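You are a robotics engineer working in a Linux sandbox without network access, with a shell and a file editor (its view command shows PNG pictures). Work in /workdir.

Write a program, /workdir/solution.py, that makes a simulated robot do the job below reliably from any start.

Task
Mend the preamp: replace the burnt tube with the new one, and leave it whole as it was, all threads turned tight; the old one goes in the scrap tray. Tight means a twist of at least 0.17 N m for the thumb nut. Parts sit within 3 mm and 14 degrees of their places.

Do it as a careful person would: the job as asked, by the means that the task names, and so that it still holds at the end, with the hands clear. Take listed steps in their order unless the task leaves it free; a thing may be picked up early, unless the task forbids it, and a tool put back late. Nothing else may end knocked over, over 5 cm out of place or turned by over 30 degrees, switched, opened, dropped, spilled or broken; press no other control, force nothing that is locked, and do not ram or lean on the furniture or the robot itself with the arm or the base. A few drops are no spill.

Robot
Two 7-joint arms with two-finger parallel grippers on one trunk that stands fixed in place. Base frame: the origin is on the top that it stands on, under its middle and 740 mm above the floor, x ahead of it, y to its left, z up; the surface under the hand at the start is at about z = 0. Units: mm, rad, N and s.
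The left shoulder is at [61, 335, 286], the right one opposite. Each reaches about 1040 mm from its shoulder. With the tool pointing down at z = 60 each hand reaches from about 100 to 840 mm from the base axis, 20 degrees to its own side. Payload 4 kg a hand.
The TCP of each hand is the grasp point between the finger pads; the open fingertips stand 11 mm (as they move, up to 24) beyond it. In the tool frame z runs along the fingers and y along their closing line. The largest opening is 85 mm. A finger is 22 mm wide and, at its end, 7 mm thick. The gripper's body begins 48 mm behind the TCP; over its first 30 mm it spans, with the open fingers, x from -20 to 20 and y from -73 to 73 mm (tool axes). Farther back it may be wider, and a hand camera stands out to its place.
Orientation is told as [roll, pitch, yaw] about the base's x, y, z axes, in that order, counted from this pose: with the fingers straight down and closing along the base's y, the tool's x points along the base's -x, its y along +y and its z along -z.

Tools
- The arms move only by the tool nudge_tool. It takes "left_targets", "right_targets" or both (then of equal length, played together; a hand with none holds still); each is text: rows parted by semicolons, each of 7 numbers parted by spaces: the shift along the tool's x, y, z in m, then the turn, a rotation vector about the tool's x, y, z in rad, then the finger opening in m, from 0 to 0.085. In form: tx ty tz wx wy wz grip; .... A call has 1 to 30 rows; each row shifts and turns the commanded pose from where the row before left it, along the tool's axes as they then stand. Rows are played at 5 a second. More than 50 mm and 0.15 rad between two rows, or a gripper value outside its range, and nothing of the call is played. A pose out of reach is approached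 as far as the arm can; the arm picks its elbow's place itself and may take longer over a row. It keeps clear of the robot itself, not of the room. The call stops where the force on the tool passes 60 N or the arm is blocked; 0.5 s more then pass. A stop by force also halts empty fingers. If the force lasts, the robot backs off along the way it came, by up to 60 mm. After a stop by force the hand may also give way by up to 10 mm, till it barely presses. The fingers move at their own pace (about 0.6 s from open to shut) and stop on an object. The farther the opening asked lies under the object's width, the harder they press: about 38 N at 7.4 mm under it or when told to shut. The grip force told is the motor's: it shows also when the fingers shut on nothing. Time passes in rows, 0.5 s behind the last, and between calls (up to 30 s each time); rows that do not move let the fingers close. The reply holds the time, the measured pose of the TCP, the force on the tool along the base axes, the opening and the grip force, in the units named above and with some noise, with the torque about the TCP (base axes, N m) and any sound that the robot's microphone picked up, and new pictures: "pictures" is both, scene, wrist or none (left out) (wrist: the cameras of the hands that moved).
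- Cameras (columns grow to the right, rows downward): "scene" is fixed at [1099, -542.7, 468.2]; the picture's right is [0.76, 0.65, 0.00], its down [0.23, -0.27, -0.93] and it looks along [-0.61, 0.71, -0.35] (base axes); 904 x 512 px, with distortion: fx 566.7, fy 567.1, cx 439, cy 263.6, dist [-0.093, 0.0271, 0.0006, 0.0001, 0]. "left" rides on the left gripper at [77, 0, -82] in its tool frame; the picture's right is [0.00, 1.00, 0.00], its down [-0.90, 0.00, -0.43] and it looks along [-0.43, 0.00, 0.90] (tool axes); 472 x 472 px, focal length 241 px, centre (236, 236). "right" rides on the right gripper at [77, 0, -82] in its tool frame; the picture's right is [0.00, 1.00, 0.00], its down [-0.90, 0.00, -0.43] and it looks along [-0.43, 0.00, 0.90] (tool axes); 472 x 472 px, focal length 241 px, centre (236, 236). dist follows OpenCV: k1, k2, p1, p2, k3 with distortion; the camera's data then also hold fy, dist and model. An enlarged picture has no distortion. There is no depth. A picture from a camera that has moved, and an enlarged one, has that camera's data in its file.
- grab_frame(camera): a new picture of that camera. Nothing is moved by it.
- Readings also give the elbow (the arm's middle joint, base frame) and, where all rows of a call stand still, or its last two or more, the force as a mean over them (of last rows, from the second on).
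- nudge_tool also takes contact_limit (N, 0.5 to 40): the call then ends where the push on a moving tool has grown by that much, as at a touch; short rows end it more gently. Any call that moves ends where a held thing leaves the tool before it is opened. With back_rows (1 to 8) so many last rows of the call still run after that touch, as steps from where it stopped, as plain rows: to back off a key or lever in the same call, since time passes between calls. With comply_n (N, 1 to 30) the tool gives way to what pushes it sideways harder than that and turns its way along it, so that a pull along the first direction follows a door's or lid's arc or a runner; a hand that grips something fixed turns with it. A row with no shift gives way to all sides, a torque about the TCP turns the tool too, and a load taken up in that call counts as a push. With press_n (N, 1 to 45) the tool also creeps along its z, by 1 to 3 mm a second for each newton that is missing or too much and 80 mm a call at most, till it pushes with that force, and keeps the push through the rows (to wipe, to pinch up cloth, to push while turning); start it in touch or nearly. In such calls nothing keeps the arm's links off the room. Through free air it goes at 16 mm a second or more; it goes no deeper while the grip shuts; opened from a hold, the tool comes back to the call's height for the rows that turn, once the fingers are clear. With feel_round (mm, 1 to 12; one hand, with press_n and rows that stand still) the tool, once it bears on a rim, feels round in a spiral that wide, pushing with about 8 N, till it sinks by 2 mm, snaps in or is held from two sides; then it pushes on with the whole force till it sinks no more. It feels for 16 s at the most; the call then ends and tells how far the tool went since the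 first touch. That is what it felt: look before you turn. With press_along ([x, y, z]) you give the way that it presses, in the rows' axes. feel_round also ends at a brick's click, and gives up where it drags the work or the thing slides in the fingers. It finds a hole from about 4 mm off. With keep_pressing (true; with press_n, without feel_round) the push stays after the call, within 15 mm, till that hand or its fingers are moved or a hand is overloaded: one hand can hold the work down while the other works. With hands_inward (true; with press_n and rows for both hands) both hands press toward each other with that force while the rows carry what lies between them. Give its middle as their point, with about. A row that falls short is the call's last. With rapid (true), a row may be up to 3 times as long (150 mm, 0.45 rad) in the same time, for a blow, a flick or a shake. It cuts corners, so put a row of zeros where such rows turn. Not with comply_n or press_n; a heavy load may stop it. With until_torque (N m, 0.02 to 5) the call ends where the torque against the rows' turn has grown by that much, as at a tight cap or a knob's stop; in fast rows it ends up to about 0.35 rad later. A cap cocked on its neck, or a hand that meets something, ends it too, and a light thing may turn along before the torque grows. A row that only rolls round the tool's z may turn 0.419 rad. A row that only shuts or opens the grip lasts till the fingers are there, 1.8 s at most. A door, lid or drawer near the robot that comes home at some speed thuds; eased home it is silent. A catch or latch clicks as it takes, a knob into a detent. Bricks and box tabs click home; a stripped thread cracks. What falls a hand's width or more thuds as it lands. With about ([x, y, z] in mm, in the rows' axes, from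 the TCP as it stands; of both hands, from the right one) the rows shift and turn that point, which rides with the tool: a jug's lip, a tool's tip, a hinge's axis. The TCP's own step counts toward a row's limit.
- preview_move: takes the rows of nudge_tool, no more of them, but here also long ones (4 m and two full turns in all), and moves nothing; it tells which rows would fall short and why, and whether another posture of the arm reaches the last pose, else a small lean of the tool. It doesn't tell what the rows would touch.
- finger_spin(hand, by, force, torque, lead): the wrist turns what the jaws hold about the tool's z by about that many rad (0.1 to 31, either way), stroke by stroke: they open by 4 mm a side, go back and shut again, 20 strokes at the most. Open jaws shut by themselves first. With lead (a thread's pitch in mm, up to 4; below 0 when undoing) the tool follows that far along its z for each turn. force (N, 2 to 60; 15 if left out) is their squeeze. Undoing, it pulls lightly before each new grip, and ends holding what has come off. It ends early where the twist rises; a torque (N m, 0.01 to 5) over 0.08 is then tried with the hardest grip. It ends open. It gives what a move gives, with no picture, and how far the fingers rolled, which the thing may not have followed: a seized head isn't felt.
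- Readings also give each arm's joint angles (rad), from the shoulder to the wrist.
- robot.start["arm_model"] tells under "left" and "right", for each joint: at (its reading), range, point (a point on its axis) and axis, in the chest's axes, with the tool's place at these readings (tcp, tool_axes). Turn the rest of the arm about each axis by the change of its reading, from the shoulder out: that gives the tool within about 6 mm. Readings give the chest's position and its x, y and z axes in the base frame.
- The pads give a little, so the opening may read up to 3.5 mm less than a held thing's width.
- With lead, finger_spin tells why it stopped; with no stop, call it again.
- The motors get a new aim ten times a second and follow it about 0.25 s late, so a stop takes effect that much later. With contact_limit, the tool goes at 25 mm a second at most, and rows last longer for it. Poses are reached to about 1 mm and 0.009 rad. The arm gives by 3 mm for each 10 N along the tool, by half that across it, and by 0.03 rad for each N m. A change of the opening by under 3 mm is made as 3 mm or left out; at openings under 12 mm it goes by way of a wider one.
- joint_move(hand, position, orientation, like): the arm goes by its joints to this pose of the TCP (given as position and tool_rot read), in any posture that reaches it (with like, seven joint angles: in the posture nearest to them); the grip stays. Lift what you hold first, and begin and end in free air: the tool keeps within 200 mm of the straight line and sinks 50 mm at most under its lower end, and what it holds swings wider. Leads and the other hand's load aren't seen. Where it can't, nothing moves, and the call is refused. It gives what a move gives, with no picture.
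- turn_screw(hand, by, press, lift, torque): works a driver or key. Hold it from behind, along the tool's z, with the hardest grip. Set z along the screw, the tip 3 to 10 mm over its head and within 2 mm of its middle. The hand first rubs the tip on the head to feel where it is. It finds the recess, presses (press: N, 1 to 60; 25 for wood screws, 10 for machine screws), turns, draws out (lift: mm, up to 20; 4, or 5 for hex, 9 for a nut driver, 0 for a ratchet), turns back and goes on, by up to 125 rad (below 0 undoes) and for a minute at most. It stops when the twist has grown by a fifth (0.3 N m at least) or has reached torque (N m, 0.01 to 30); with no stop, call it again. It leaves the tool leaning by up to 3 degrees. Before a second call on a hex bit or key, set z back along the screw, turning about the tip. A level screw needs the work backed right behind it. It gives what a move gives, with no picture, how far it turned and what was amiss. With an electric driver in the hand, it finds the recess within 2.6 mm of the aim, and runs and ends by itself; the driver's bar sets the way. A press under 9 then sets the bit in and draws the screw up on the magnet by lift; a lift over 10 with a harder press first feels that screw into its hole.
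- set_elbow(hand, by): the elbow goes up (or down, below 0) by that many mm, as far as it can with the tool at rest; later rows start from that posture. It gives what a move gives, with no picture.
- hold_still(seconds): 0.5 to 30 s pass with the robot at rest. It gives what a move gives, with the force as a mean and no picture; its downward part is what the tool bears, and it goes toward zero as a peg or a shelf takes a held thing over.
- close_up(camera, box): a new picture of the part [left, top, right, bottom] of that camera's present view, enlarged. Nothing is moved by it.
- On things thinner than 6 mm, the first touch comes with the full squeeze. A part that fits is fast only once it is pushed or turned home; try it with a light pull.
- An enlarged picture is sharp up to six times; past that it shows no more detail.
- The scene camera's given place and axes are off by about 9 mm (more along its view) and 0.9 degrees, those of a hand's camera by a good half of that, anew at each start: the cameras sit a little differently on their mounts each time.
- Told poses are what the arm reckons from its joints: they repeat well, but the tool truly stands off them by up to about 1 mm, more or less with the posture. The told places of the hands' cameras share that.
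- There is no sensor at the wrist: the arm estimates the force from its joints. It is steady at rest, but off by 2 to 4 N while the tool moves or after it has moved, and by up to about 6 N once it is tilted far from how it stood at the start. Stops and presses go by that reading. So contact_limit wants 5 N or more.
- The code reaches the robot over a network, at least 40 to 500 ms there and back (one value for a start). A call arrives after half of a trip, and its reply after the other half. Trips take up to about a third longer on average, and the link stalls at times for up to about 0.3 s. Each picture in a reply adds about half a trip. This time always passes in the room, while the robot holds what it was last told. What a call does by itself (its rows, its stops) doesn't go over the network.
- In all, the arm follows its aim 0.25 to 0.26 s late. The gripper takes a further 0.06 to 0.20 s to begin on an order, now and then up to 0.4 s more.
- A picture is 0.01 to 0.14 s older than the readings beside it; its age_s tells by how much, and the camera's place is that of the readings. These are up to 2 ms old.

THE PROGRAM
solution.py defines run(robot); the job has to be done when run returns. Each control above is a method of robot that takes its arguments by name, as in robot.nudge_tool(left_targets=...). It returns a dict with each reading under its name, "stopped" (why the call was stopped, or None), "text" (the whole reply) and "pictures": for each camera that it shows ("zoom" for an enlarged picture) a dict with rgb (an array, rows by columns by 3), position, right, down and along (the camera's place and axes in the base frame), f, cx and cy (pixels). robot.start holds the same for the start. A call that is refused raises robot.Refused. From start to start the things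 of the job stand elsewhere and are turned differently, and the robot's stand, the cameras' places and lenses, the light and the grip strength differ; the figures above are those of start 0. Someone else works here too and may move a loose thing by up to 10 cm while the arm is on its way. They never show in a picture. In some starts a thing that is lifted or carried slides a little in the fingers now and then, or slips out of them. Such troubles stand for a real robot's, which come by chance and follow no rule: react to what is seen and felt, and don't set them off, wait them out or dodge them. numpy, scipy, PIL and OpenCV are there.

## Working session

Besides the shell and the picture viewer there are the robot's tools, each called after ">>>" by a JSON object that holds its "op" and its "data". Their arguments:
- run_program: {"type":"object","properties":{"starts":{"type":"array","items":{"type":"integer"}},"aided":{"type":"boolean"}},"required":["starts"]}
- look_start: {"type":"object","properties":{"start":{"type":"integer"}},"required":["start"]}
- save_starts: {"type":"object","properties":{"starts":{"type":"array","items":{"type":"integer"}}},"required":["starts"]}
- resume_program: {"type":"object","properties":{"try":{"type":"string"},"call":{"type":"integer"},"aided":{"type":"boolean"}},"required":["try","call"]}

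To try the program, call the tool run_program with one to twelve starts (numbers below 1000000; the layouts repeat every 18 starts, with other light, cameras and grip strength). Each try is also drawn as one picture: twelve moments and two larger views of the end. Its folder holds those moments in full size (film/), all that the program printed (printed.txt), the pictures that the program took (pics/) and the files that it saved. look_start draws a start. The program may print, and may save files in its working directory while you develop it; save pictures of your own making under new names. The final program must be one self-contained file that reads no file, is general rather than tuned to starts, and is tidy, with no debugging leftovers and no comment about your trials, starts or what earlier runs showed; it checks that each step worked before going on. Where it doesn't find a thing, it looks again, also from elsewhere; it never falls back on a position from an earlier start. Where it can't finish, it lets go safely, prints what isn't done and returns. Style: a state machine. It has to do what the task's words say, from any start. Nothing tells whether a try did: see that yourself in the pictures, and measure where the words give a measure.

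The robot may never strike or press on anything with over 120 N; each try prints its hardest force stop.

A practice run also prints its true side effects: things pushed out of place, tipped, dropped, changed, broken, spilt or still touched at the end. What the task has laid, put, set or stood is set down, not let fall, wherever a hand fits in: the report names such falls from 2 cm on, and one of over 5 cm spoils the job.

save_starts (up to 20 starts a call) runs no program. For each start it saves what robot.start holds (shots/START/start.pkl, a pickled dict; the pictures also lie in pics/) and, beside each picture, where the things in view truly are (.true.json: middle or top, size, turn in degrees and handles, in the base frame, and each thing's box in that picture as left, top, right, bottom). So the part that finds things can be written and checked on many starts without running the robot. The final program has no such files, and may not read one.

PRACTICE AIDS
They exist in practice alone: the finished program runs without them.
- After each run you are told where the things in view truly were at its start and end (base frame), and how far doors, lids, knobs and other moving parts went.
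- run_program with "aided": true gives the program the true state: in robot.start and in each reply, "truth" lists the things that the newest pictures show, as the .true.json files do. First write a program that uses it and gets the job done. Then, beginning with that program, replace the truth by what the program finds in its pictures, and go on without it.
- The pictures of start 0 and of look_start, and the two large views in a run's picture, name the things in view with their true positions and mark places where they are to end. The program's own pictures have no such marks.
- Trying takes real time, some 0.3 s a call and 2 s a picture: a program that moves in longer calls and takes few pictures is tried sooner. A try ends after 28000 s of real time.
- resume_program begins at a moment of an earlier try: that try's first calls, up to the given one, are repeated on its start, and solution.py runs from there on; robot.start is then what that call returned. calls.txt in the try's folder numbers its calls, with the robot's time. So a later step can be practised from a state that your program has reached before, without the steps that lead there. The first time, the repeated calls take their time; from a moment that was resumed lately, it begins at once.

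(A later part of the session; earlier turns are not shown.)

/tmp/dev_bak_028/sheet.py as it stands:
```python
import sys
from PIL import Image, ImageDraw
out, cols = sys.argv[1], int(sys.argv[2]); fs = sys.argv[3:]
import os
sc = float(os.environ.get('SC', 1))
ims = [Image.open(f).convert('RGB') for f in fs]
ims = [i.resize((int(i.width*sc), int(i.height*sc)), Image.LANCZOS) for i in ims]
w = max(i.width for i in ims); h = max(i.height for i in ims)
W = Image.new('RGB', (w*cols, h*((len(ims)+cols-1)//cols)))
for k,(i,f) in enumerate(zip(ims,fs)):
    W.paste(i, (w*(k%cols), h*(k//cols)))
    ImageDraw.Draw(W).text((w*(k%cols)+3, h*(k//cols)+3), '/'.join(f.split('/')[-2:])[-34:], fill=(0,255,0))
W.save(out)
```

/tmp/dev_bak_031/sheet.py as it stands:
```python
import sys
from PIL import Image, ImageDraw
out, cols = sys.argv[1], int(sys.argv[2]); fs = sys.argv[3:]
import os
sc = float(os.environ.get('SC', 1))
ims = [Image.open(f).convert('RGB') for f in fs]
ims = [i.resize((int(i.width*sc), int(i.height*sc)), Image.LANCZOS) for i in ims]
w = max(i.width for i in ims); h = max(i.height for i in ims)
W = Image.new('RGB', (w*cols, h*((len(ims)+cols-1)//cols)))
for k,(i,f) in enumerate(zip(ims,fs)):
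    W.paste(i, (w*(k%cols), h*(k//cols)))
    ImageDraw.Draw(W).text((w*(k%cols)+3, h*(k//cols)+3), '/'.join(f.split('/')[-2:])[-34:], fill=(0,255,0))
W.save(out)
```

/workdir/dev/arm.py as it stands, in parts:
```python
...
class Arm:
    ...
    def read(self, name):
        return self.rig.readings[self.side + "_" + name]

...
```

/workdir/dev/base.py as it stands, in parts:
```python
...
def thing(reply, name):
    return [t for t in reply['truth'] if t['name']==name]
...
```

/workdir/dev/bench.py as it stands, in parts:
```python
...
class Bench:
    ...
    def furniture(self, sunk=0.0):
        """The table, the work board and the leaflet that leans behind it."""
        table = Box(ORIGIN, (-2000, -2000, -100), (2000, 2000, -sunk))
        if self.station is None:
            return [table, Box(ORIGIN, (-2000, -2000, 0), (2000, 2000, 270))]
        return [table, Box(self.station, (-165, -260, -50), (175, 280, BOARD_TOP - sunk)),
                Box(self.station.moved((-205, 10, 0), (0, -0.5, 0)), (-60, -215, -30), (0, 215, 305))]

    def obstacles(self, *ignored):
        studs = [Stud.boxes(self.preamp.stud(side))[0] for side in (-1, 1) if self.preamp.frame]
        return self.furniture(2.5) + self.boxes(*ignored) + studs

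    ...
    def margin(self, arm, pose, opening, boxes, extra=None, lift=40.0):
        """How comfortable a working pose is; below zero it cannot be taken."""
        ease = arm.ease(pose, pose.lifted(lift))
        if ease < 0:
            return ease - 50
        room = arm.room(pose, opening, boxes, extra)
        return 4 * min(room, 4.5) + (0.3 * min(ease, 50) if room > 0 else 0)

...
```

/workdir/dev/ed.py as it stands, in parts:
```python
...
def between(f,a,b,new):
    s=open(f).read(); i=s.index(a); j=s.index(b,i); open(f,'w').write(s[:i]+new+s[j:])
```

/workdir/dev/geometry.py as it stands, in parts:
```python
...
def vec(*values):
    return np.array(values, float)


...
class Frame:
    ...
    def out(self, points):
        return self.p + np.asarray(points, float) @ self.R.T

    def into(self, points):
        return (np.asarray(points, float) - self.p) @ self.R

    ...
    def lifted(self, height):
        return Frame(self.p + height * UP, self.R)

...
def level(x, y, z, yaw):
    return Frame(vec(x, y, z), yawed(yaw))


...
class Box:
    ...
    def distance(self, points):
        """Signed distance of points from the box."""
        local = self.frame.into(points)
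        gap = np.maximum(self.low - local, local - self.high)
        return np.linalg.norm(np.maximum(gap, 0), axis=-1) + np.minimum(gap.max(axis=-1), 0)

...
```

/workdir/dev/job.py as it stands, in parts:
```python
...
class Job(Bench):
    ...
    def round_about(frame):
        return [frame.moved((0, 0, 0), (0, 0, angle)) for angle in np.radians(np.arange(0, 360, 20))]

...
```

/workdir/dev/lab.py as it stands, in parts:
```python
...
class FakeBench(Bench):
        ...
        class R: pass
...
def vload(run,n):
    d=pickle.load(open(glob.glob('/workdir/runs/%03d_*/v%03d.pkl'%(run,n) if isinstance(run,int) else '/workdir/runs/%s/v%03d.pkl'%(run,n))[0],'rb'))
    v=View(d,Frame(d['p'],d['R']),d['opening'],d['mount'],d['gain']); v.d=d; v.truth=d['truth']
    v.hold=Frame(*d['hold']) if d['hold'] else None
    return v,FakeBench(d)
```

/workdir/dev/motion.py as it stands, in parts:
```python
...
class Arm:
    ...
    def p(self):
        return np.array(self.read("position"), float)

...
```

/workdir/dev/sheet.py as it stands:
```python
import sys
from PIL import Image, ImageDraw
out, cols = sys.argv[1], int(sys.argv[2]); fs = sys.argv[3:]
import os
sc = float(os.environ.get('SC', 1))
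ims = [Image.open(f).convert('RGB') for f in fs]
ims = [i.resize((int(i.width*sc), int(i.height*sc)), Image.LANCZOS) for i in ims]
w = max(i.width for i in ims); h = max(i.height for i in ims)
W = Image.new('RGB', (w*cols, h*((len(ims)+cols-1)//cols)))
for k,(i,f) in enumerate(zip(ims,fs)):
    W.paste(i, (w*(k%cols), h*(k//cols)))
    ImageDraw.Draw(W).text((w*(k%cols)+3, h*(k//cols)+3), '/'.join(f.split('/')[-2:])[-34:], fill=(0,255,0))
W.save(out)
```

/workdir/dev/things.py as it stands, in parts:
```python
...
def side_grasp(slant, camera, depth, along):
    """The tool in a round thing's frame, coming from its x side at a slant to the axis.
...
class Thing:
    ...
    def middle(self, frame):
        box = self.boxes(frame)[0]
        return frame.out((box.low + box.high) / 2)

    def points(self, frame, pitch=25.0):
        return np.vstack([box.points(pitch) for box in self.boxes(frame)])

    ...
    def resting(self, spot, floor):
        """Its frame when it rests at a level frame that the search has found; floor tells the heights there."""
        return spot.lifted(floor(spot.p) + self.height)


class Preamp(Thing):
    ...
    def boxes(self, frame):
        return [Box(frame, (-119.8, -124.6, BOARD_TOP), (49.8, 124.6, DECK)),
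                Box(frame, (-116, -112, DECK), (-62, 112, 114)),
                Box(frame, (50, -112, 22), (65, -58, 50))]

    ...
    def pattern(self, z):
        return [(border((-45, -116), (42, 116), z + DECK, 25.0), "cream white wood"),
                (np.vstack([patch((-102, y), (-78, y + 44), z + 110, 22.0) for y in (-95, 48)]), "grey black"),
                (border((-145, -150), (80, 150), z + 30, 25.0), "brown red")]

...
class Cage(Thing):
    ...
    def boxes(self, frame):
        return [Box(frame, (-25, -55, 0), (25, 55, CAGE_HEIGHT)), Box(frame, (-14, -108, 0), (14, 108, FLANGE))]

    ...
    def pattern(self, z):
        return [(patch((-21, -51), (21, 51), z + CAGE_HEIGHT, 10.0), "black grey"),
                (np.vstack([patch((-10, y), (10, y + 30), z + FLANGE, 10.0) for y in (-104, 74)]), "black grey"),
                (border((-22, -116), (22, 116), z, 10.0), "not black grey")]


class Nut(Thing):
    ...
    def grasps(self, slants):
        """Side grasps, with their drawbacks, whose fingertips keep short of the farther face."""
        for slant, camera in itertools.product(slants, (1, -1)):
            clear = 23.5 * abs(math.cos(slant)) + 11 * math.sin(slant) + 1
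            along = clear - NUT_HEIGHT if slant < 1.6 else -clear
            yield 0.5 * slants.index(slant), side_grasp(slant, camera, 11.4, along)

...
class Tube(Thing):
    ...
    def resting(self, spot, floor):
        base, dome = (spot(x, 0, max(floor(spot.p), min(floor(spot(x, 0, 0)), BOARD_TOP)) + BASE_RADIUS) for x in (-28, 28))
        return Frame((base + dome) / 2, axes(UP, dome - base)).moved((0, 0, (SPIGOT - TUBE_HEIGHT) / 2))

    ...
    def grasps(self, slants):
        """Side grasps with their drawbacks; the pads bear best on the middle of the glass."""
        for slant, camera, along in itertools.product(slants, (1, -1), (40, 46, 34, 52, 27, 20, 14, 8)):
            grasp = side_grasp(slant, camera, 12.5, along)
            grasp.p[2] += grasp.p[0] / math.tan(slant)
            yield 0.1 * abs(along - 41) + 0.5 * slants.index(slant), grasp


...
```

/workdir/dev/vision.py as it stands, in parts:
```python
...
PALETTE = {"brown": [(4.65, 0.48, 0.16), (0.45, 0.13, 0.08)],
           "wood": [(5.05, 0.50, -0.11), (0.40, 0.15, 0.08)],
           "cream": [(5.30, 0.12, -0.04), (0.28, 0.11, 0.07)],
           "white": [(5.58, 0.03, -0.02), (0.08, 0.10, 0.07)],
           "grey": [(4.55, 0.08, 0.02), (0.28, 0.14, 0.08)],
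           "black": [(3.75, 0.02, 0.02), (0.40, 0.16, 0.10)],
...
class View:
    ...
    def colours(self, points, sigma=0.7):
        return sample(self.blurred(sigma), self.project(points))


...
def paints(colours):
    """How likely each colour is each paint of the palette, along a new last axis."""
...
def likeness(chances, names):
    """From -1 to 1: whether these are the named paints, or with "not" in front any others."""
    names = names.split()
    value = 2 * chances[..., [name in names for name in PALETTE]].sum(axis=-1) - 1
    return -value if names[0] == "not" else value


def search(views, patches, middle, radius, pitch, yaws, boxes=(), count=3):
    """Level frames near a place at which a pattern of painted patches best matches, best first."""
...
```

View /tmp/a.png

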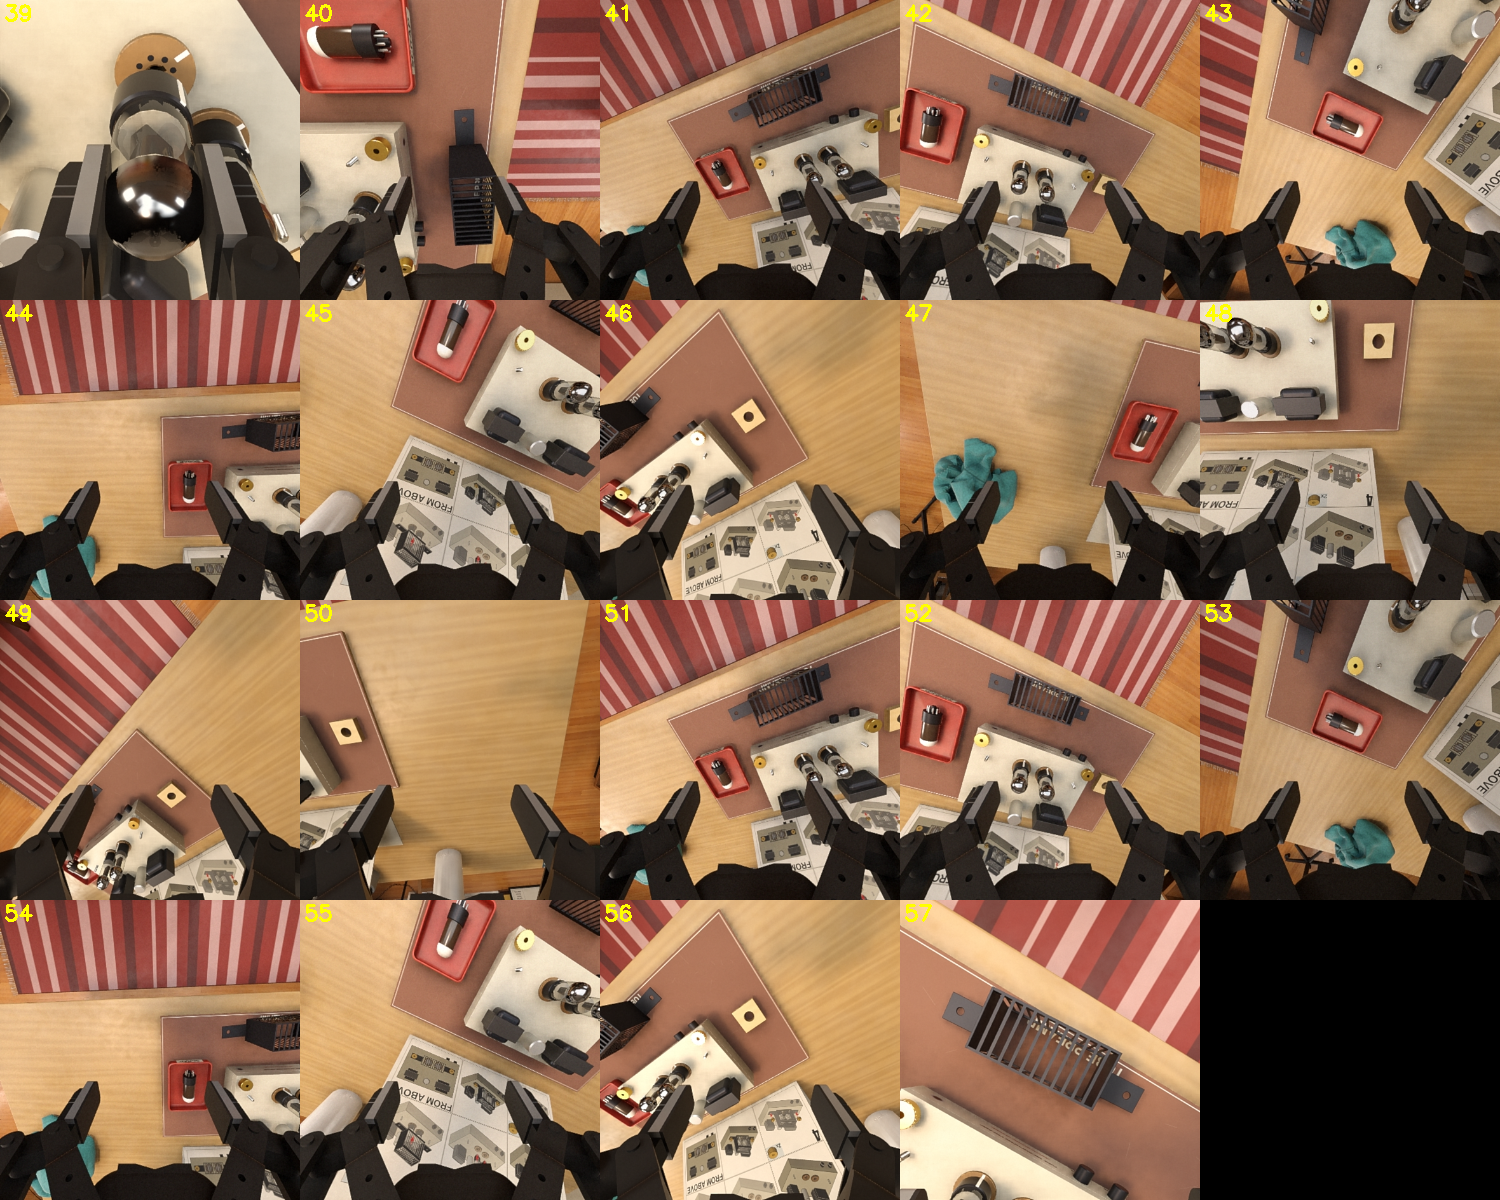

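```bash
cd /workdir/dev; cat > /tmp/t.py <<'E'
exec(open('/workdir/dev/lab.py').read())
for n in [41,42,43,44,51,52,56,57]:
    v,b=vload('040_start72',n)
    th=b.cage; others=b.boxes(th)
    for floor in th.floors:
        for spot,score in search([v],th.pattern(floor),vec(669,60,20),240,th.grain,th.turns,others+b.furniture()[2:],3):
            frame=th.resting(spot,b.floor)
            inside = th.middle(frame) + 0.6 * (th.points(frame, 6.0) - th.middle(frame))
            print(n,floor,spot.p,round(math.degrees(spot.yaw)),round(score,2),b.floor(spot.p),min(box.distance(inside).min() for box in others))
    f=level(695,43,9,math.radians(4))
    for pts,names in th.pattern(9):
        P=f.out(pts-vec(0,0,9)); c=v.gain*v.colours(P,2.0)
        print('   ',names,likeness(paints(c),names).mean().round(2),dict(zip(PALETTE,paints(c).mean(0).round(2))),np.median(c,0))
E
python3 /tmp/t.py
```

```text
41 9.0 [699.  48.   0.] 7 0.27 8.999999999999883 74.95502537109593
41 9.0 [ 681. -126.    0.] 165 0.17 8.999999999999883 50.53652336551997
41 9.0 [897. 264.   0.] 15 0.15 0.0 248.51133631419086
41 63.0 [ 729. -102.    0.] 15 0.22 8.999999999999883 84.64876303918702
41 63.0 [543. -24.   0.] 120 0.2 62.999999999999176 -13.093370928974227
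41 63.0 [429. 210.   0.] 120 0.2 8.999999999999883 6.861612379004626
    black grey -0.3 {'brown': np.float64(0.64), 'wood': np.float64(0.0), 'cream': np.float64(0.0), 'white': np.float64(0.0), 'grey': np.float64(0.02), 'black': np.float64(0.33), 'red': np.float64(0.01), 'brass': np.float64(0.0)} [57.94 42.75 38.65]
    black grey 0.93 {'brown': np.float64(0.03), 'wood': np.float64(0.0), 'cream': np.float64(0.0), 'white': np.float64(0.0), 'grey': np.float64(0.45), 'black': np.float64(0.52), 'red': np.float64(0.0), 'brass': np.float64(0.0)} [63.08 55.32 55.84]
    not black grey 0.36 {'brown': np.float64(0.66), 'wood': np.float64(0.0), 'cream': np.float64(0.0), 'white': np.float64(0.0), 'grey': np.float64(0.15), 'black': np.float64(0.17), 'red': np.float64(0.02), 'brass': np.float64(0.0)} [96.58 72.24 61.24]
42 9.0 [699.  42.   0.] 7 0.27 8.999999999999883 74.97139997053091
42 9.0 [699. 270.   0.] 98 0.17 8.999999999999883 7.544209224204209
42 9.0 [861. 108.   0.] 22 0.14 0.0 202.3636307111098
42 63.0 [681. 228.   0.] 105 0.26 8.999999999999883 -2.3430344244529664
42 63.0 [513. 228.   0.] 75 0.25 12.999999999999998 -12.260617644771887
42 63.0 [ 501. -174.    0.] 90 0.19 8.999999999999883 1.1999999999998854
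    black grey -0.11 {'brown': np.float64(0.54), 'wood': np.float64(0.01), 'cream': np.float64(0.0), 'white': np.float64(0.0), 'grey': np.float64(0.2), 'black': np.float64(0.25), 'red': np.float64(0.01), 'brass': np.float64(0.0)} [79.47 58.63 54.41]
    black grey 0.94 {'brown': np.float64(0.02), 'wood': np.float64(0.0), 'cream': np.float64(0.01), 'white': np.float64(0.0), 'grey': np.float64(0.63), 'black': np.float64(0.34), 'red': np.float64(0.0), 'brass': np.float64(0.0)} [81.1  71.43 71.34]
    not black grey 0.24 {'brown': np.float64(0.59), 'wood': np.float64(0.01), 'cream': np.float64(0.01), 'white': np.float64(0.0), 'grey': np.float64(0.24), 'black': np.float64(0.14), 'red': np.float64(0.02), 'brass': np.float64(0.0)} [108.43  81.56  70.08]
43 9.0 [681.  42.   0.] 172 0.27 8.999999999999883 52.03436084865756
43 9.0 [783. 114.   0.] 90 0.18 0.0 105.43373724303916
43 9.0 [879. 264.   0.] 0 0.14 0.0 237.81134821344392
43 63.0 [651.  42.   0.] 165 0.24 8.999999999999883 21.514219228377712
43 63.0 [765. 132.   0.] 90 0.19 0.0 81.2128322247017
43 63.0 [723.  54.   0.] 38 0.18 8.999999999999883 71.96339124088514
    black grey -0.07 {'brown': np.float64(0.34), 'wood': np.float64(0.17), 'cream': np.float64(0.01), 'white': np.float64(0.0), 'grey': np.float64(0.32), 'black': np.float64(0.15), 'red': np.float64(0.01), 'brass': np.float64(0.01)} [86.79 67.25 61.97]
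    black grey 0.03 {'brown': np.float64(0.47), 'wood': np.float64(0.0), 'cream': np.float64(0.0), 'white': np.float64(0.0), 'grey': np.float64(0.42), 'black': np.float64(0.1), 'red': np.float64(0.01), 'brass': np.float64(0.0)} [84.01 73.22 67.33]
    not black grey 0.62 {'brown': np.float64(0.78), 'wood': np.float64(0.0), 'cream': np.float64(0.0), 'white': np.float64(0.0), 'grey': np.float64(0.11), 'black': np.float64(0.08), 'red': np.float64(0.02), 'brass': np.float64(0.0)} [98.45 73.75 60.93]
44 9.0 [771.  48.   0.] 60 0.29 0.0 105.8308783879469
44 9.0 [705. 132.   0.] 158 0.24 8.999999999999883 67.58492906227747
44 9.0 [633. -30.   0.] 158 0.23 8.999999999999883 -7.021918663008748
44 63.0 [783.  84.   0.] 68 0.29 0.0 114.99118122212009
44 63.0 [657.  42.   0.] 150 0.25 8.999999999999883 12.701693735966629
44 63.0 [513. 258.   0.] 75 0.22 12.999999999999998 -6.659019276505134
    black grey -0.16 {'brown': np.float64(0.57), 'wood': np.float64(0.0), 'cream': np.float64(0.0), 'white': np.float64(0.0), 'grey': np.float64(0.06), 'black': np.float64(0.36), 'red': np.float64(0.01), 'brass': np.float64(0.0)} [59.38 44.87 40.84]
    black grey 0.67 {'brown': np.float64(0.16), 'wood': np.float64(0.0), 'cream': np.float64(0.0), 'white': np.float64(0.0), 'grey': np.float64(0.23), 'black': np.float64(0.6), 'red': np.float64(0.0), 'brass': np.float64(0.0)} [51.81 43.43 44.43]
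    not black grey 0.11 {'brown': np.float64(0.53), 'wood': np.float64(0.0), 'cream': np.float64(0.0), 'white': np.float64(0.0), 'grey': np.float64(0.08), 'black': np.float64(0.36), 'red': np.float64(0.01), 'brass': np.float64(0.0)} [61.1  46.12 42.01]
51 9.0 [699.  48.   0.] 7 0.26 8.999999999999883 74.95502537109593
51 9.0 [ 723. -126.    0.] 15 0.18 8.999999999999883 78.44266684011086
51 9.0 [ 651. -168.    0.] 68 0.15 8.999999999999883 14.100948218722312
51 63.0 [ 717. -102.    0.] 7 0.23 8.999999999999883 78.1643233249689
51 63.0 [429. 210.   0.] 120 0.18 8.999999999999883 6.861612379004626
51 63.0 [483. 288.   0.] 90 0.18 8.999999999999883 -0.8624807396233578
    black grey -0.35 {'brown': np.float64(0.66), 'wood': np.float64(0.0), 'cream': np.float64(0.0), 'white': np.float64(0.0), 'grey': np.float64(0.04), 'black': np.float64(0.29), 'red': np.float64(0.01), 'brass': np.float64(0.0)} [64.46 46.6  42.31]
    black grey 0.92 {'brown': np.float64(0.03), 'wood': np.float64(0.0), 'cream': np.float64(0.01), 'white': np.float64(0.0), 'grey': np.float64(0.5), 'black': np.float64(0.46), 'red': np.float64(0.0), 'brass': np.float64(0.0)} [70.68 63.74 64.31]
    not black grey 0.37 {'brown': np.float64(0.65), 'wood': np.float64(0.0), 'cream': np.float64(0.01), 'white': np.float64(0.0), 'grey': np.float64(0.18), 'black': np.float64(0.13), 'red': np.float64(0.02), 'brass': np.float64(0.0)} [108.66  79.98  68.52]
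52 9.0 [699.  42.   0.] 7 0.26 8.999999999999883 74.97139997053091
52 9.0 [699. 270.   0.] 90 0.17 8.999999999999883 8.07040770915384
52 9.0 [891.  42.   0.] 22 0.13 0.0 244.08858783210067
52 63.0 [513. 228.   0.] 75 0.24 12.999999999999998 -12.260617644771887
52 63.0 [681. 228.   0.] 105 0.24 8.999999999999883 -2.3430344244529664
52 63.0 [ 501. -180.    0.] 98 0.19 8.999999999999883 1.1999999999998854
    black grey -0.13 {'brown': np.float64(0.54), 'wood': np.float64(0.01), 'cream': np.float64(0.0), 'white': np.float64(0.0), 'grey': np.float64(0.2), 'black': np.float64(0.23), 'red': np.float64(0.01), 'brass': np.float64(0.0)} [78.3  60.27 54.99]
    black grey 0.93 {'brown': np.float64(0.02), 'wood': np.float64(0.0), 'cream': np.float64(0.01), 'white': np.float64(0.0), 'grey': np.float64(0.65), 'black': np.float64(0.32), 'red': np.float64(0.0), 'brass': np.float64(0.0)} [84.16 72.76 72.5 ]
    not black grey 0.24 {'brown': np.float64(0.59), 'wood': np.float64(0.01), 'cream': np.float64(0.01), 'white': np.float64(0.0), 'grey': np.float64(0.24), 'black': np.float64(0.14), 'red': np.float64(0.02), 'brass': np.float64(0.0)} [110.71  85.02  72.47]
56 9.0 [699.  42.   0.] 0 0.32 8.999999999999883 75.2697693782063
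56 9.0 [693. -42.   0.] 172 0.29 8.999999999999883 54.16855977319001
56 9.0 [777. -42.   0.] 60 0.29 0.0 101.91858200385495
56 63.0 [ 753. -108.    0.] 45 0.3 0.0 81.62975943927366
56 63.0 [639. 102.   0.] 38 0.26 8.999999999999883 -0.11601113633244609
56 63.0 [681. -90.   0.] 172 0.23 8.999999999999883 44.32937887914433
    black grey 0.54 {'brown': np.float64(0.21), 'wood': np.float64(0.01), 'cream': np.float64(0.0), 'white': np.float64(0.0), 'grey': np.float64(0.41), 'black': np.float64(0.35), 'red': np.float64(0.0), 'brass': np.float64(0.0)} [64.24 58.93 59.03]
    black grey 0.65 {'brown': np.float64(0.17), 'wood': np.float64(0.0), 'cream': np.float64(0.0), 'white': np.float64(0.0), 'grey': np.float64(0.48), 'black': np.float64(0.34), 'red': np.float64(0.0), 'brass': np.float64(0.0)} [63.58 57.96 61.21]
    not black grey 0.26 {'brown': np.float64(0.59), 'wood': np.float64(0.0), 'cream': np.float64(0.02), 'white': np.float64(0.0), 'grey': np.float64(0.12), 'black': np.float64(0.25), 'red': np.float64(0.02), 'brass': np.float64(0.0)} [68.52 56.44 51.42]
57 9.0 [ 711. -132.    0.] 7 0.24 8.999999999999883 72.24621866614442
57 9.0 [699.  42.   0.] 7 0.24 8.999999999999883 74.97139997053091
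57 9.0 [681. 216.   0.] 7 0.21 8.999999999999883 35.662882017065186
57 63.0 [699. 186.   0.] 172 0.22 8.999999999999883 55.538426206041706
57 63.0 [753. -96.   0.] 38 0.18 0.0 87.22425093001047
57 63.0 [ 675. -108.    0.] 165 0.17 8.999999999999883 40.05925247536339
    black grey -0.49 {'brown': np.float64(0.69), 'wood': np.float64(0.02), 'cream': np.float64(0.02), 'white': np.float64(0.0), 'grey': np.float64(0.1), 'black': np.float64(0.16), 'red': np.float64(0.01), 'brass': np.float64(0.0)} [76.28 54.28 48.17]
    black grey 0.93 {'brown': np.float64(0.01), 'wood': np.float64(0.0), 'cream': np.float64(0.02), 'white': np.float64(0.0), 'grey': np.float64(0.77), 'black': np.float64(0.2), 'red': np.float64(0.0), 'brass': np.float64(0.0)} [81.95 76.01 80.75]
    not black grey 0.31 {'brown': np.float64(0.59), 'wood': np.float64(0.02), 'cream': np.float64(0.02), 'white': np.float64(0.0), 'grey': np.float64(0.26), 'black': np.float64(0.09), 'red': np.float64(0.02), 'brass': np.float64(0.0)} [122.53 104.51  91.7 ]
```

```bash
cd /workdir/dev; cat > /tmp/t.py <<'E'
exec(open('/workdir/dev/lab.py').read())
for n in [8,12,16]:
    v,b=vload('040_start74',n+1)
    t=b.new; print(b.preamp.frame.p,b.preamp.frame.yaw,b.block.frame.p,t.frame.p,t.frame.R[:,2],b.station.into(t.middle(t.frame)))
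    boxes=b.obstacles(t)
    for arm in b.arms:
      for slant in (1.3,1.05,1.57):
        for cam in (1,-1):
            row=[]
            for along in (40,46,34,52,27,20,14,8):
                g=side_grasp(slant,cam,12.5,along); g.p[2]+=g.p[0]/math.tan(slant)
                s=b.margin(arm,(t.frame@g).lifted(1),t.gap,boxes)
                e=max(b.margin(arm,(f@g).lifted(1),t.gap,boxes) for f in b.round_about(b.block.frame))
                row.append('%4.0f/%4.0f'%(s,e))
            print(arm.side,slant,cam,' '.join(row))
E
python3 /tmp/t.py; grep -n "c3[4-9] \|c5[5-9] " ../runs/040_start74/trace.txt | cut -c1-220
```

```text
[555.77   9.13   0.  ] -0.0070334239315507 [ 559.42 -190.48   25.  ] [ 522.62 -141.19   23.95] [ 0.   -1.   -0.04] [ -31.75 -186.26   22.4 ]
25:c34 t67.7 nudge_tool right 3 {} p [ 521.6 -150.1   50.1] yaw 1.57 tilt 0.04 off [-0.3 -0.1  0.1] 0.007 F [ 0.3  1.2 -0.7] Mz 0.04 o 30.4 g 33.5 j [-0.03  0.84 -0.62  1.67  0.59  0.8   0.74] | 
26:c35 t73.8 nudge_tool right 27 {} p [ 458.9 -206.7   64.4] yaw -1.58 tilt 0.00 off [-0.3 -0.3 -0.4] 0.005 F [-0.9 -0.2 -0.6] Mz 0.06 o 30.4 g 34.0 j [ 0.43  0.6   0.19  1.94 -0.19  0.62 -1.7 ] | 
27:c37 t78.1 nudge_tool right 4 {} p [ 458.3 -206.8   42.2] yaw -1.59 tilt 0.02 off [-1.   0.4 -0.5] 0.006 F [0.  0.3 0.7] Mz 0.00 o 30.4 g 33.7 j [ 0.4   0.65  0.16  1.96 -0.21  0.54 -1.67] | 
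28:c38 t79.0 nudge_tool right 2 {} p [ 459.9 -207.1   42.2] yaw -1.59 tilt 0.02 off [-0.4  0.5 -0.5] 0.004 F [ 0.9 -0.2  0. ] Mz -0.03 o 30.4 g 33.9 j [ 0.4   0.65  0.16  1.96 -0.21  0.55 -1.67] | 
29:c39 t81.9 nudge_tool right 10 {'contact_limit': 7.0} p [ 460.4 -207.4   33.1] yaw -1.59 tilt 0.02 off [0.1 0.2 4.4] 0.004 F [0.9 0.1 0.9] Mz -0.11 o 30.4 g 34.0 j [ 0.39  0.67  0.15  1.96 -0.22  0.52 -1.67] | 
42:c55 t108.5 nudge_tool right 3 {} p [ 460.  -175.8   49.5] yaw -1.61 tilt 0.04 off [-0.9  0.3 -0.2] 0.005 F [ 1.3  0.1 -1.6] Mz -0.01 o 26.9 g 30.2 j [ 0.61  0.67  0.32  1.9  -0.28  0.63 -1.73] | 
43:c56 t109.8 nudge_tool right 4 {} p [ 459.4 -176.    65. ] yaw -1.58 tilt 0.00 off [-0.1 -0.2  0.2] 0.002 F [0.5 0.8 0.6] Mz 0.00 o 26.9 g 30.4 j [ 0.57  0.63  0.3   1.9  -0.29  0.66 -1.68] | 
44:c58 t111.4 nudge_tool right 4 {} p [ 458.7 -176.3   42.7] yaw -1.58 tilt 0.01 off [-0.8 -0.2 -0.8] 0.003 F [-0.4 -0.1  1.4] Mz 0.04 o 26.9 g 30.2 j [ 0.55  0.67  0.27  1.92 -0.32  0.59 -1.64] | 
45:c59 t112.4 nudge_tool right 2 {} p [ 459.6 -175.6   42.7] yaw -1.58 tilt 0.01 off [-0.8  0.2 -0.8] 0.003 F [-0.7  1.4  1.4] Mz 0.06 o 26.9 g 30.4 j [ 0.55  0.67  0.27  1.92 -0.32  0.59 -1.64] | Traceback (most recent call last):
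  File "/tmp/t.py", line 13, in <module>
    e=max(b.margin(arm,(f@g).lifted(1),t.gap,boxes) for f in b.round_about(b.block.frame))
                                                             ^^^^^^^^^^^^^
AttributeError: 'FakeBench' object has no attribute 'round_about'
```

```bash
cd /workdir/dev; sed -i 's/b.round_about/Job.round_about/' /tmp/t.py; python3 /tmp/t.py; cd ../runs/040_start74; python3 ../../dev/sheet.py /tmp/a.png 4 f005* f006* f008* f009* f010* f013* f014* f016*
```

```text
[555.77   9.13   0.  ] -0.0070334239315507 [ 559.42 -190.48   25.  ] [ 522.62 -141.19   23.95] [ 0.   -1.   -0.04] [ -31.75 -186.26   22.4 ]
right 1.3 1  -29/  33  -31/  33  -30/  33  -32/  33  -18/  33  -19/  33   -5/  19   28/ -19
right 1.3 -1  -29/ -34  -31/ -10  -30/ -58  -32/  29  -18/ -70  -19/ -67   -5/ -64   28/ -62
right 1.05 1  -34/  33  -35/  33  -29/  33  -36/  33  -19/  33  -18/  33  -11/  19   25/ -19
right 1.05 -1  -34/  33  -35/  33  -29/  33  -36/  33  -19/  33  -18/  21  -11/ -18   25/ -42
right 1.57 1  -22/  -5  -23/  27  -21/ -29  -24/  27  -20/ -51  -19/ -52   -5/ -53   27/ -53
right 1.57 -1  -22/ -56  -23/ -57  -21/ -56  -24/ -57  -20/ -56  -19/ -56   -5/ -56   30/ -56
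left 1.3 1 -103/ -67 -108/ -67  -98/ -50 -112/ -67  -93/ -52  -87/ -53  -82/ -50  -78/ -52
left 1.3 -1 -103/ -70 -108/ -62  -98/ -94 -112/ -62  -93/-111  -87/-112  -82/ -50  -78/ -52
left 1.05 1 -160/ -11 -165/  19 -155/ -25 -170/  28 -150/ -41 -144/ -54 -139/ -56 -134/ -57
left 1.05 -1 -160/ -11 -165/  19 -155/ -25 -170/  28 -150/ -41 -144/ -46 -139/ -62 -134/ -78
left 1.57 1  -22/ -67  -23/ -66  -21/ -68  -24/ -64  -20/ -68  -19/ -69   -5/ -69   23/ -70
left 1.57 -1  -22/ -67  -23/ -66  -21/ -69  -24/ -64  -20/ -71  -19/ -73   -5/ -75   26/ -77
[555.77   9.13   0.  ] -0.0070334239315507 [ 559.42 -190.48   25.  ] [ 459.33 -215.86   23.97] [ 0.02  1.   -0.03] [ -94.29 -189.93   22.76]
right 1.3 1  -71/  33  -71/  33  -72/  33  -70/  33  -72/  33  -72/  33  -73/  19  -73/ -19
right 1.3 -1  -54/ -34  -54/ -10  -30/ -58  -54/  29   -7/ -70   -2/ -67   33/ -64   33/ -62
right 1.05 1  -88/  33  -89/  33  -88/  33  -90/  33  -87/  33  -86/  33  -85/  19  -84/ -19
right 1.05 -1  -56/  33  -64/  33  -56/  33  -80/  33  -57/  33  -57/  21  -58/ -18  -45/ -42
right 1.57 1  -65/  -5  -66/  27  -64/ -29  -67/  27  -63/ -51  -49/ -52  -27/ -53   -3/ -53
right 1.57 -1   33/ -56   22/ -57   33/ -56  -17/ -57   33/ -56   33/ -56   33/ -56   33/ -56
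left 1.3 1  -71/ -67  -71/ -67  -72/ -50  -70/ -67  -72/ -52  -72/ -53  -73/ -50  -73/ -52
left 1.3 -1  -54/ -70  -54/ -62  -30/ -94  -54/ -62   -7/-111   -2/-112   33/ -50   33/ -52
left 1.05 1  -88/ -11  -89/  19  -88/ -25  -90/  28  -87/ -41  -86/ -54  -85/ -56  -84/ -57
left 1.05 -1  -56/ -11  -64/  19  -56/ -25  -80/  28  -57/ -41  -57/ -46  -58/ -62  -45/ -78
left 1.57 1  -65/ -67  -66/ -66  -64/ -68  -67/ -64  -63/ -68  -49/ -69  -27/ -69   -3/ -70
left 1.57 -1   33/ -67   22/ -66   33/ -69  -17/ -64   33/ -71   33/ -73   33/ -75   33/ -77
[555.77   9.13   0.  ] -0.0070334239315507 [ 559.42 -190.48   25.  ] [ 459.33 -214.88   23.79] [ 0.01  1.   -0.03] [ -94.91 -188.95   22.61]
right 1.3 1  -73/  33  -78/  33  -74/  33  -78/  33  -75/  33  -76/  33  -76/  19  -77/ -19
right 1.3 -1  -59/ -34  -63/ -10  -35/ -58  -63/  29   -7/ -70   -3/ -67   31/ -64   33/ -62
right 1.05 1  -89/  33  -89/  33  -88/  33  -90/  33  -87/  33  -87/  33  -87/  19  -87/ -19
right 1.05 -1  -66/  33  -69/  33  -66/  33  -84/  33  -66/  33  -66/  21  -66/ -18  -50/ -42
right 1.57 1  -65/  -5  -66/  27  -64/ -29  -67/  27  -64/ -51  -54/ -52  -30/ -53   -6/ -53
right 1.57 -1   33/ -56   19/ -57   33/ -56  -20/ -57   33/ -56   33/ -56   33/ -56   33/ -56
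left 1.3 1  -73/ -67  -78/ -67  -74/ -50  -78/ -67  -75/ -52  -76/ -53  -76/ -50  -77/ -52
left 1.3 -1  -59/ -70  -63/ -62  -35/ -94  -63/ -62   -7/-111   -3/-112   31/ -50   33/ -52
left 1.05 1  -89/ -11  -89/  19  -88/ -25  -90/  28  -87/ -41  -87/ -54  -87/ -56  -87/ -57
left 1.05 -1  -66/ -11  -69/  19  -66/ -25  -84/  28  -66/ -41  -66/ -46  -66/ -62  -50/ -78
left 1.57 1  -65/ -67  -66/ -66  -64/ -68  -67/ -64  -64/ -68  -54/ -69  -30/ -69   -6/ -70
left 1.57 -1   33/ -67   19/ -66   33/ -69  -20/ -64   33/ -71   33/ -73   33/ -75   33/ -77
```

View /tmp/a.png

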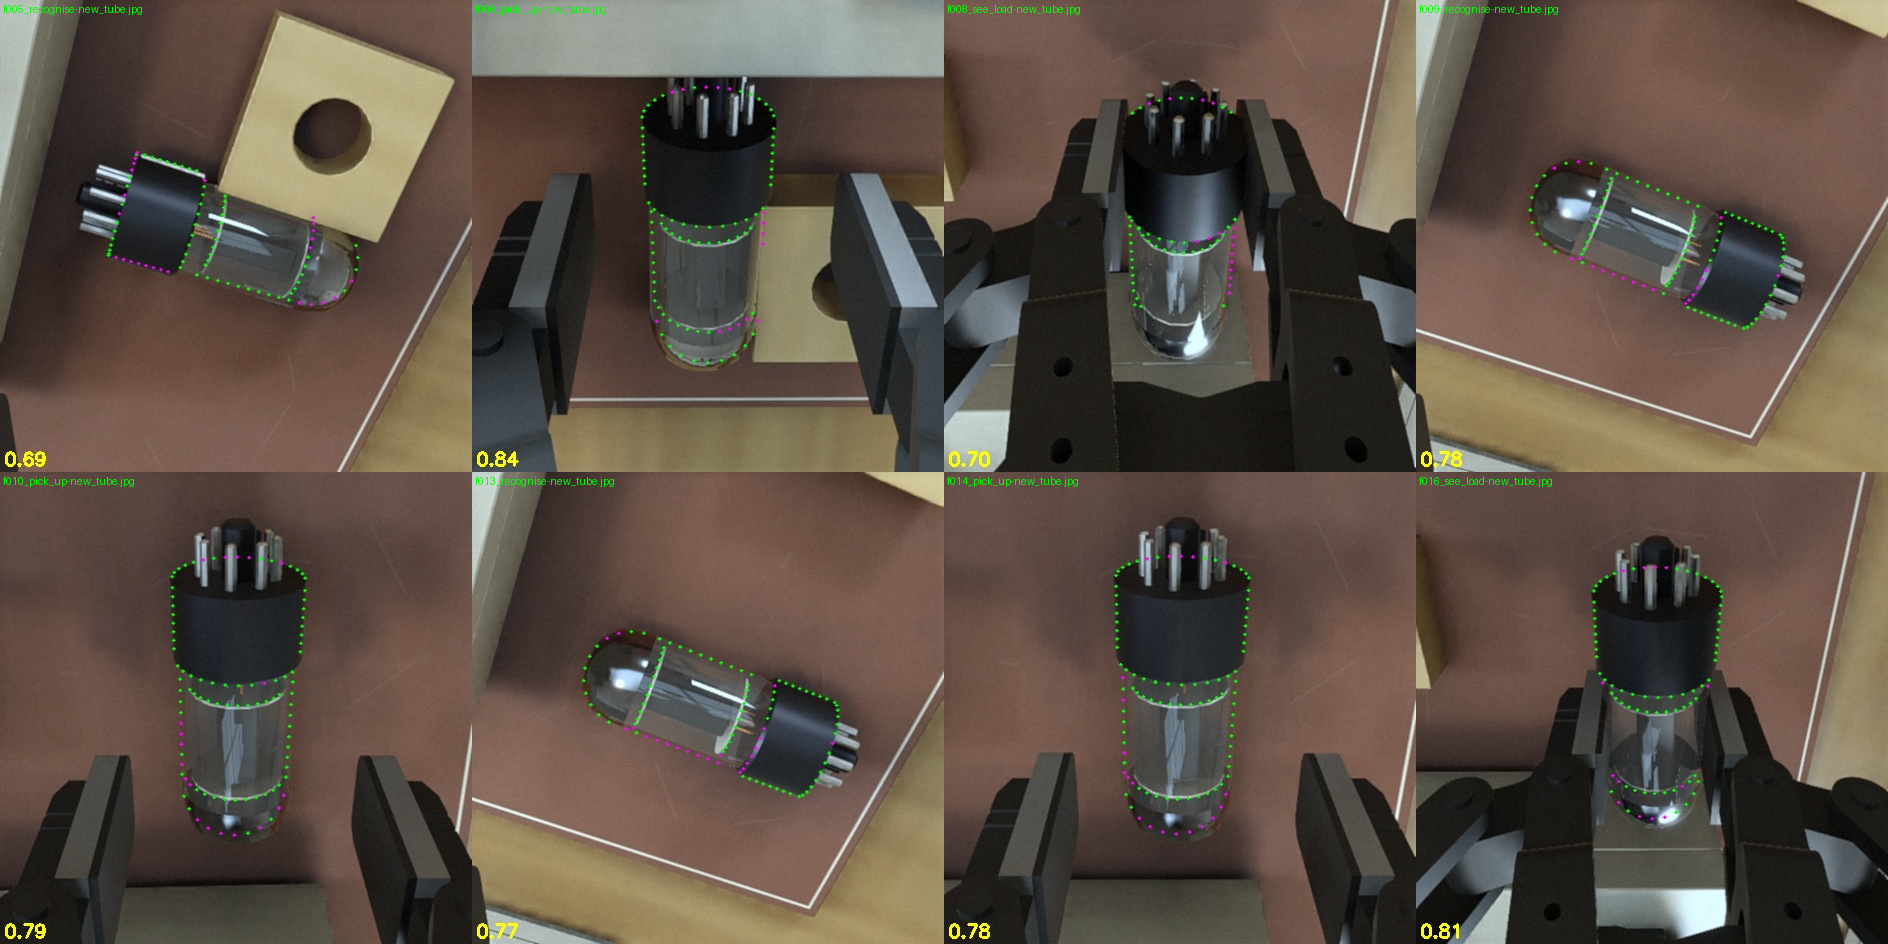

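```bash
cd /workdir/dev; cat > /tmp/e.py <<'E'
from ed import *
between('bench.py','    def plan_carry(self, thing, slants, sources, targets):','        return plan if merit > -50 else None','''    def best_place(self, arm, grasp, thing, frames, boxes):
        """Of these frames of a thing, the one where a grasp is most comfortable, after its margin."""
        margins = [self.margin(arm, (frame @ grasp).lifted(1), thing.gap, boxes) for frame in frames]
        return max(margins), frames[int(np.argmax(margins))]

    def plan_carry(self, thing, slants, sources, targets):
        """The best arm, side grasp, first frame and last frame to take a thing from one place to another."""
        boxes, plans = self.obstacles(thing), []
        for arm, (drawback, grasp) in itertools.product(self.arms, thing.grasps(slants) if targets else []):
            first, source = self.best_place(arm, grasp, thing, sources, boxes)
            last, target = self.best_place(arm, grasp, thing, targets, boxes) if first >= 0 else (first, None)
            if last >= 0:
                plans.append((min(first, last) + 0.1 * (first + last) - drawback, arm, grasp, source, target))
        return max(plans, key=lambda plan: plan[0])[1:] if plans else None

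    def handy_beds(self, thing, slants, beds, targets):
        """Those places to lay a thing from which one grasp takes it on to a target."""
        boxes = self.obstacles(thing)
        ways = [(arm, grasp) for arm, (_, grasp) in itertools.product(self.arms, thing.grasps(slants))
                if self.best_place(arm, grasp, thing, targets, boxes)[0] > 15]
        return [bed for bed in beds if any(self.best_place(*way, thing, [bed], boxes)[0] > 15 for way in ways)]
''')
E
cat ed.py; tail -5 bench.py
```

```text
def sub(f,a,b,n=1):
    s=open(f).read(); assert s.count(a)>=1,(f,a); open(f,'w').write(s.replace(a,b) if n==0 else s.replace(a,b,n))
def between(f,a,b,new):
    s=open(f).read(); i=s.index(a); j=s.index(b,i); open(f,'w').write(s[:i]+new+s[j:])
            margins = [margin for margin, _ in ends]
            merit = min(margins) + 0.1 * sum(margins) - drawback
            plans.append((merit - 100 * (min(margins) < 0), arm, grasp, ends[0][1], ends[-1][1]))
        merit, *plan = max(plans, key=lambda entry: entry[0])
        return plan if merit > -50 else None
```

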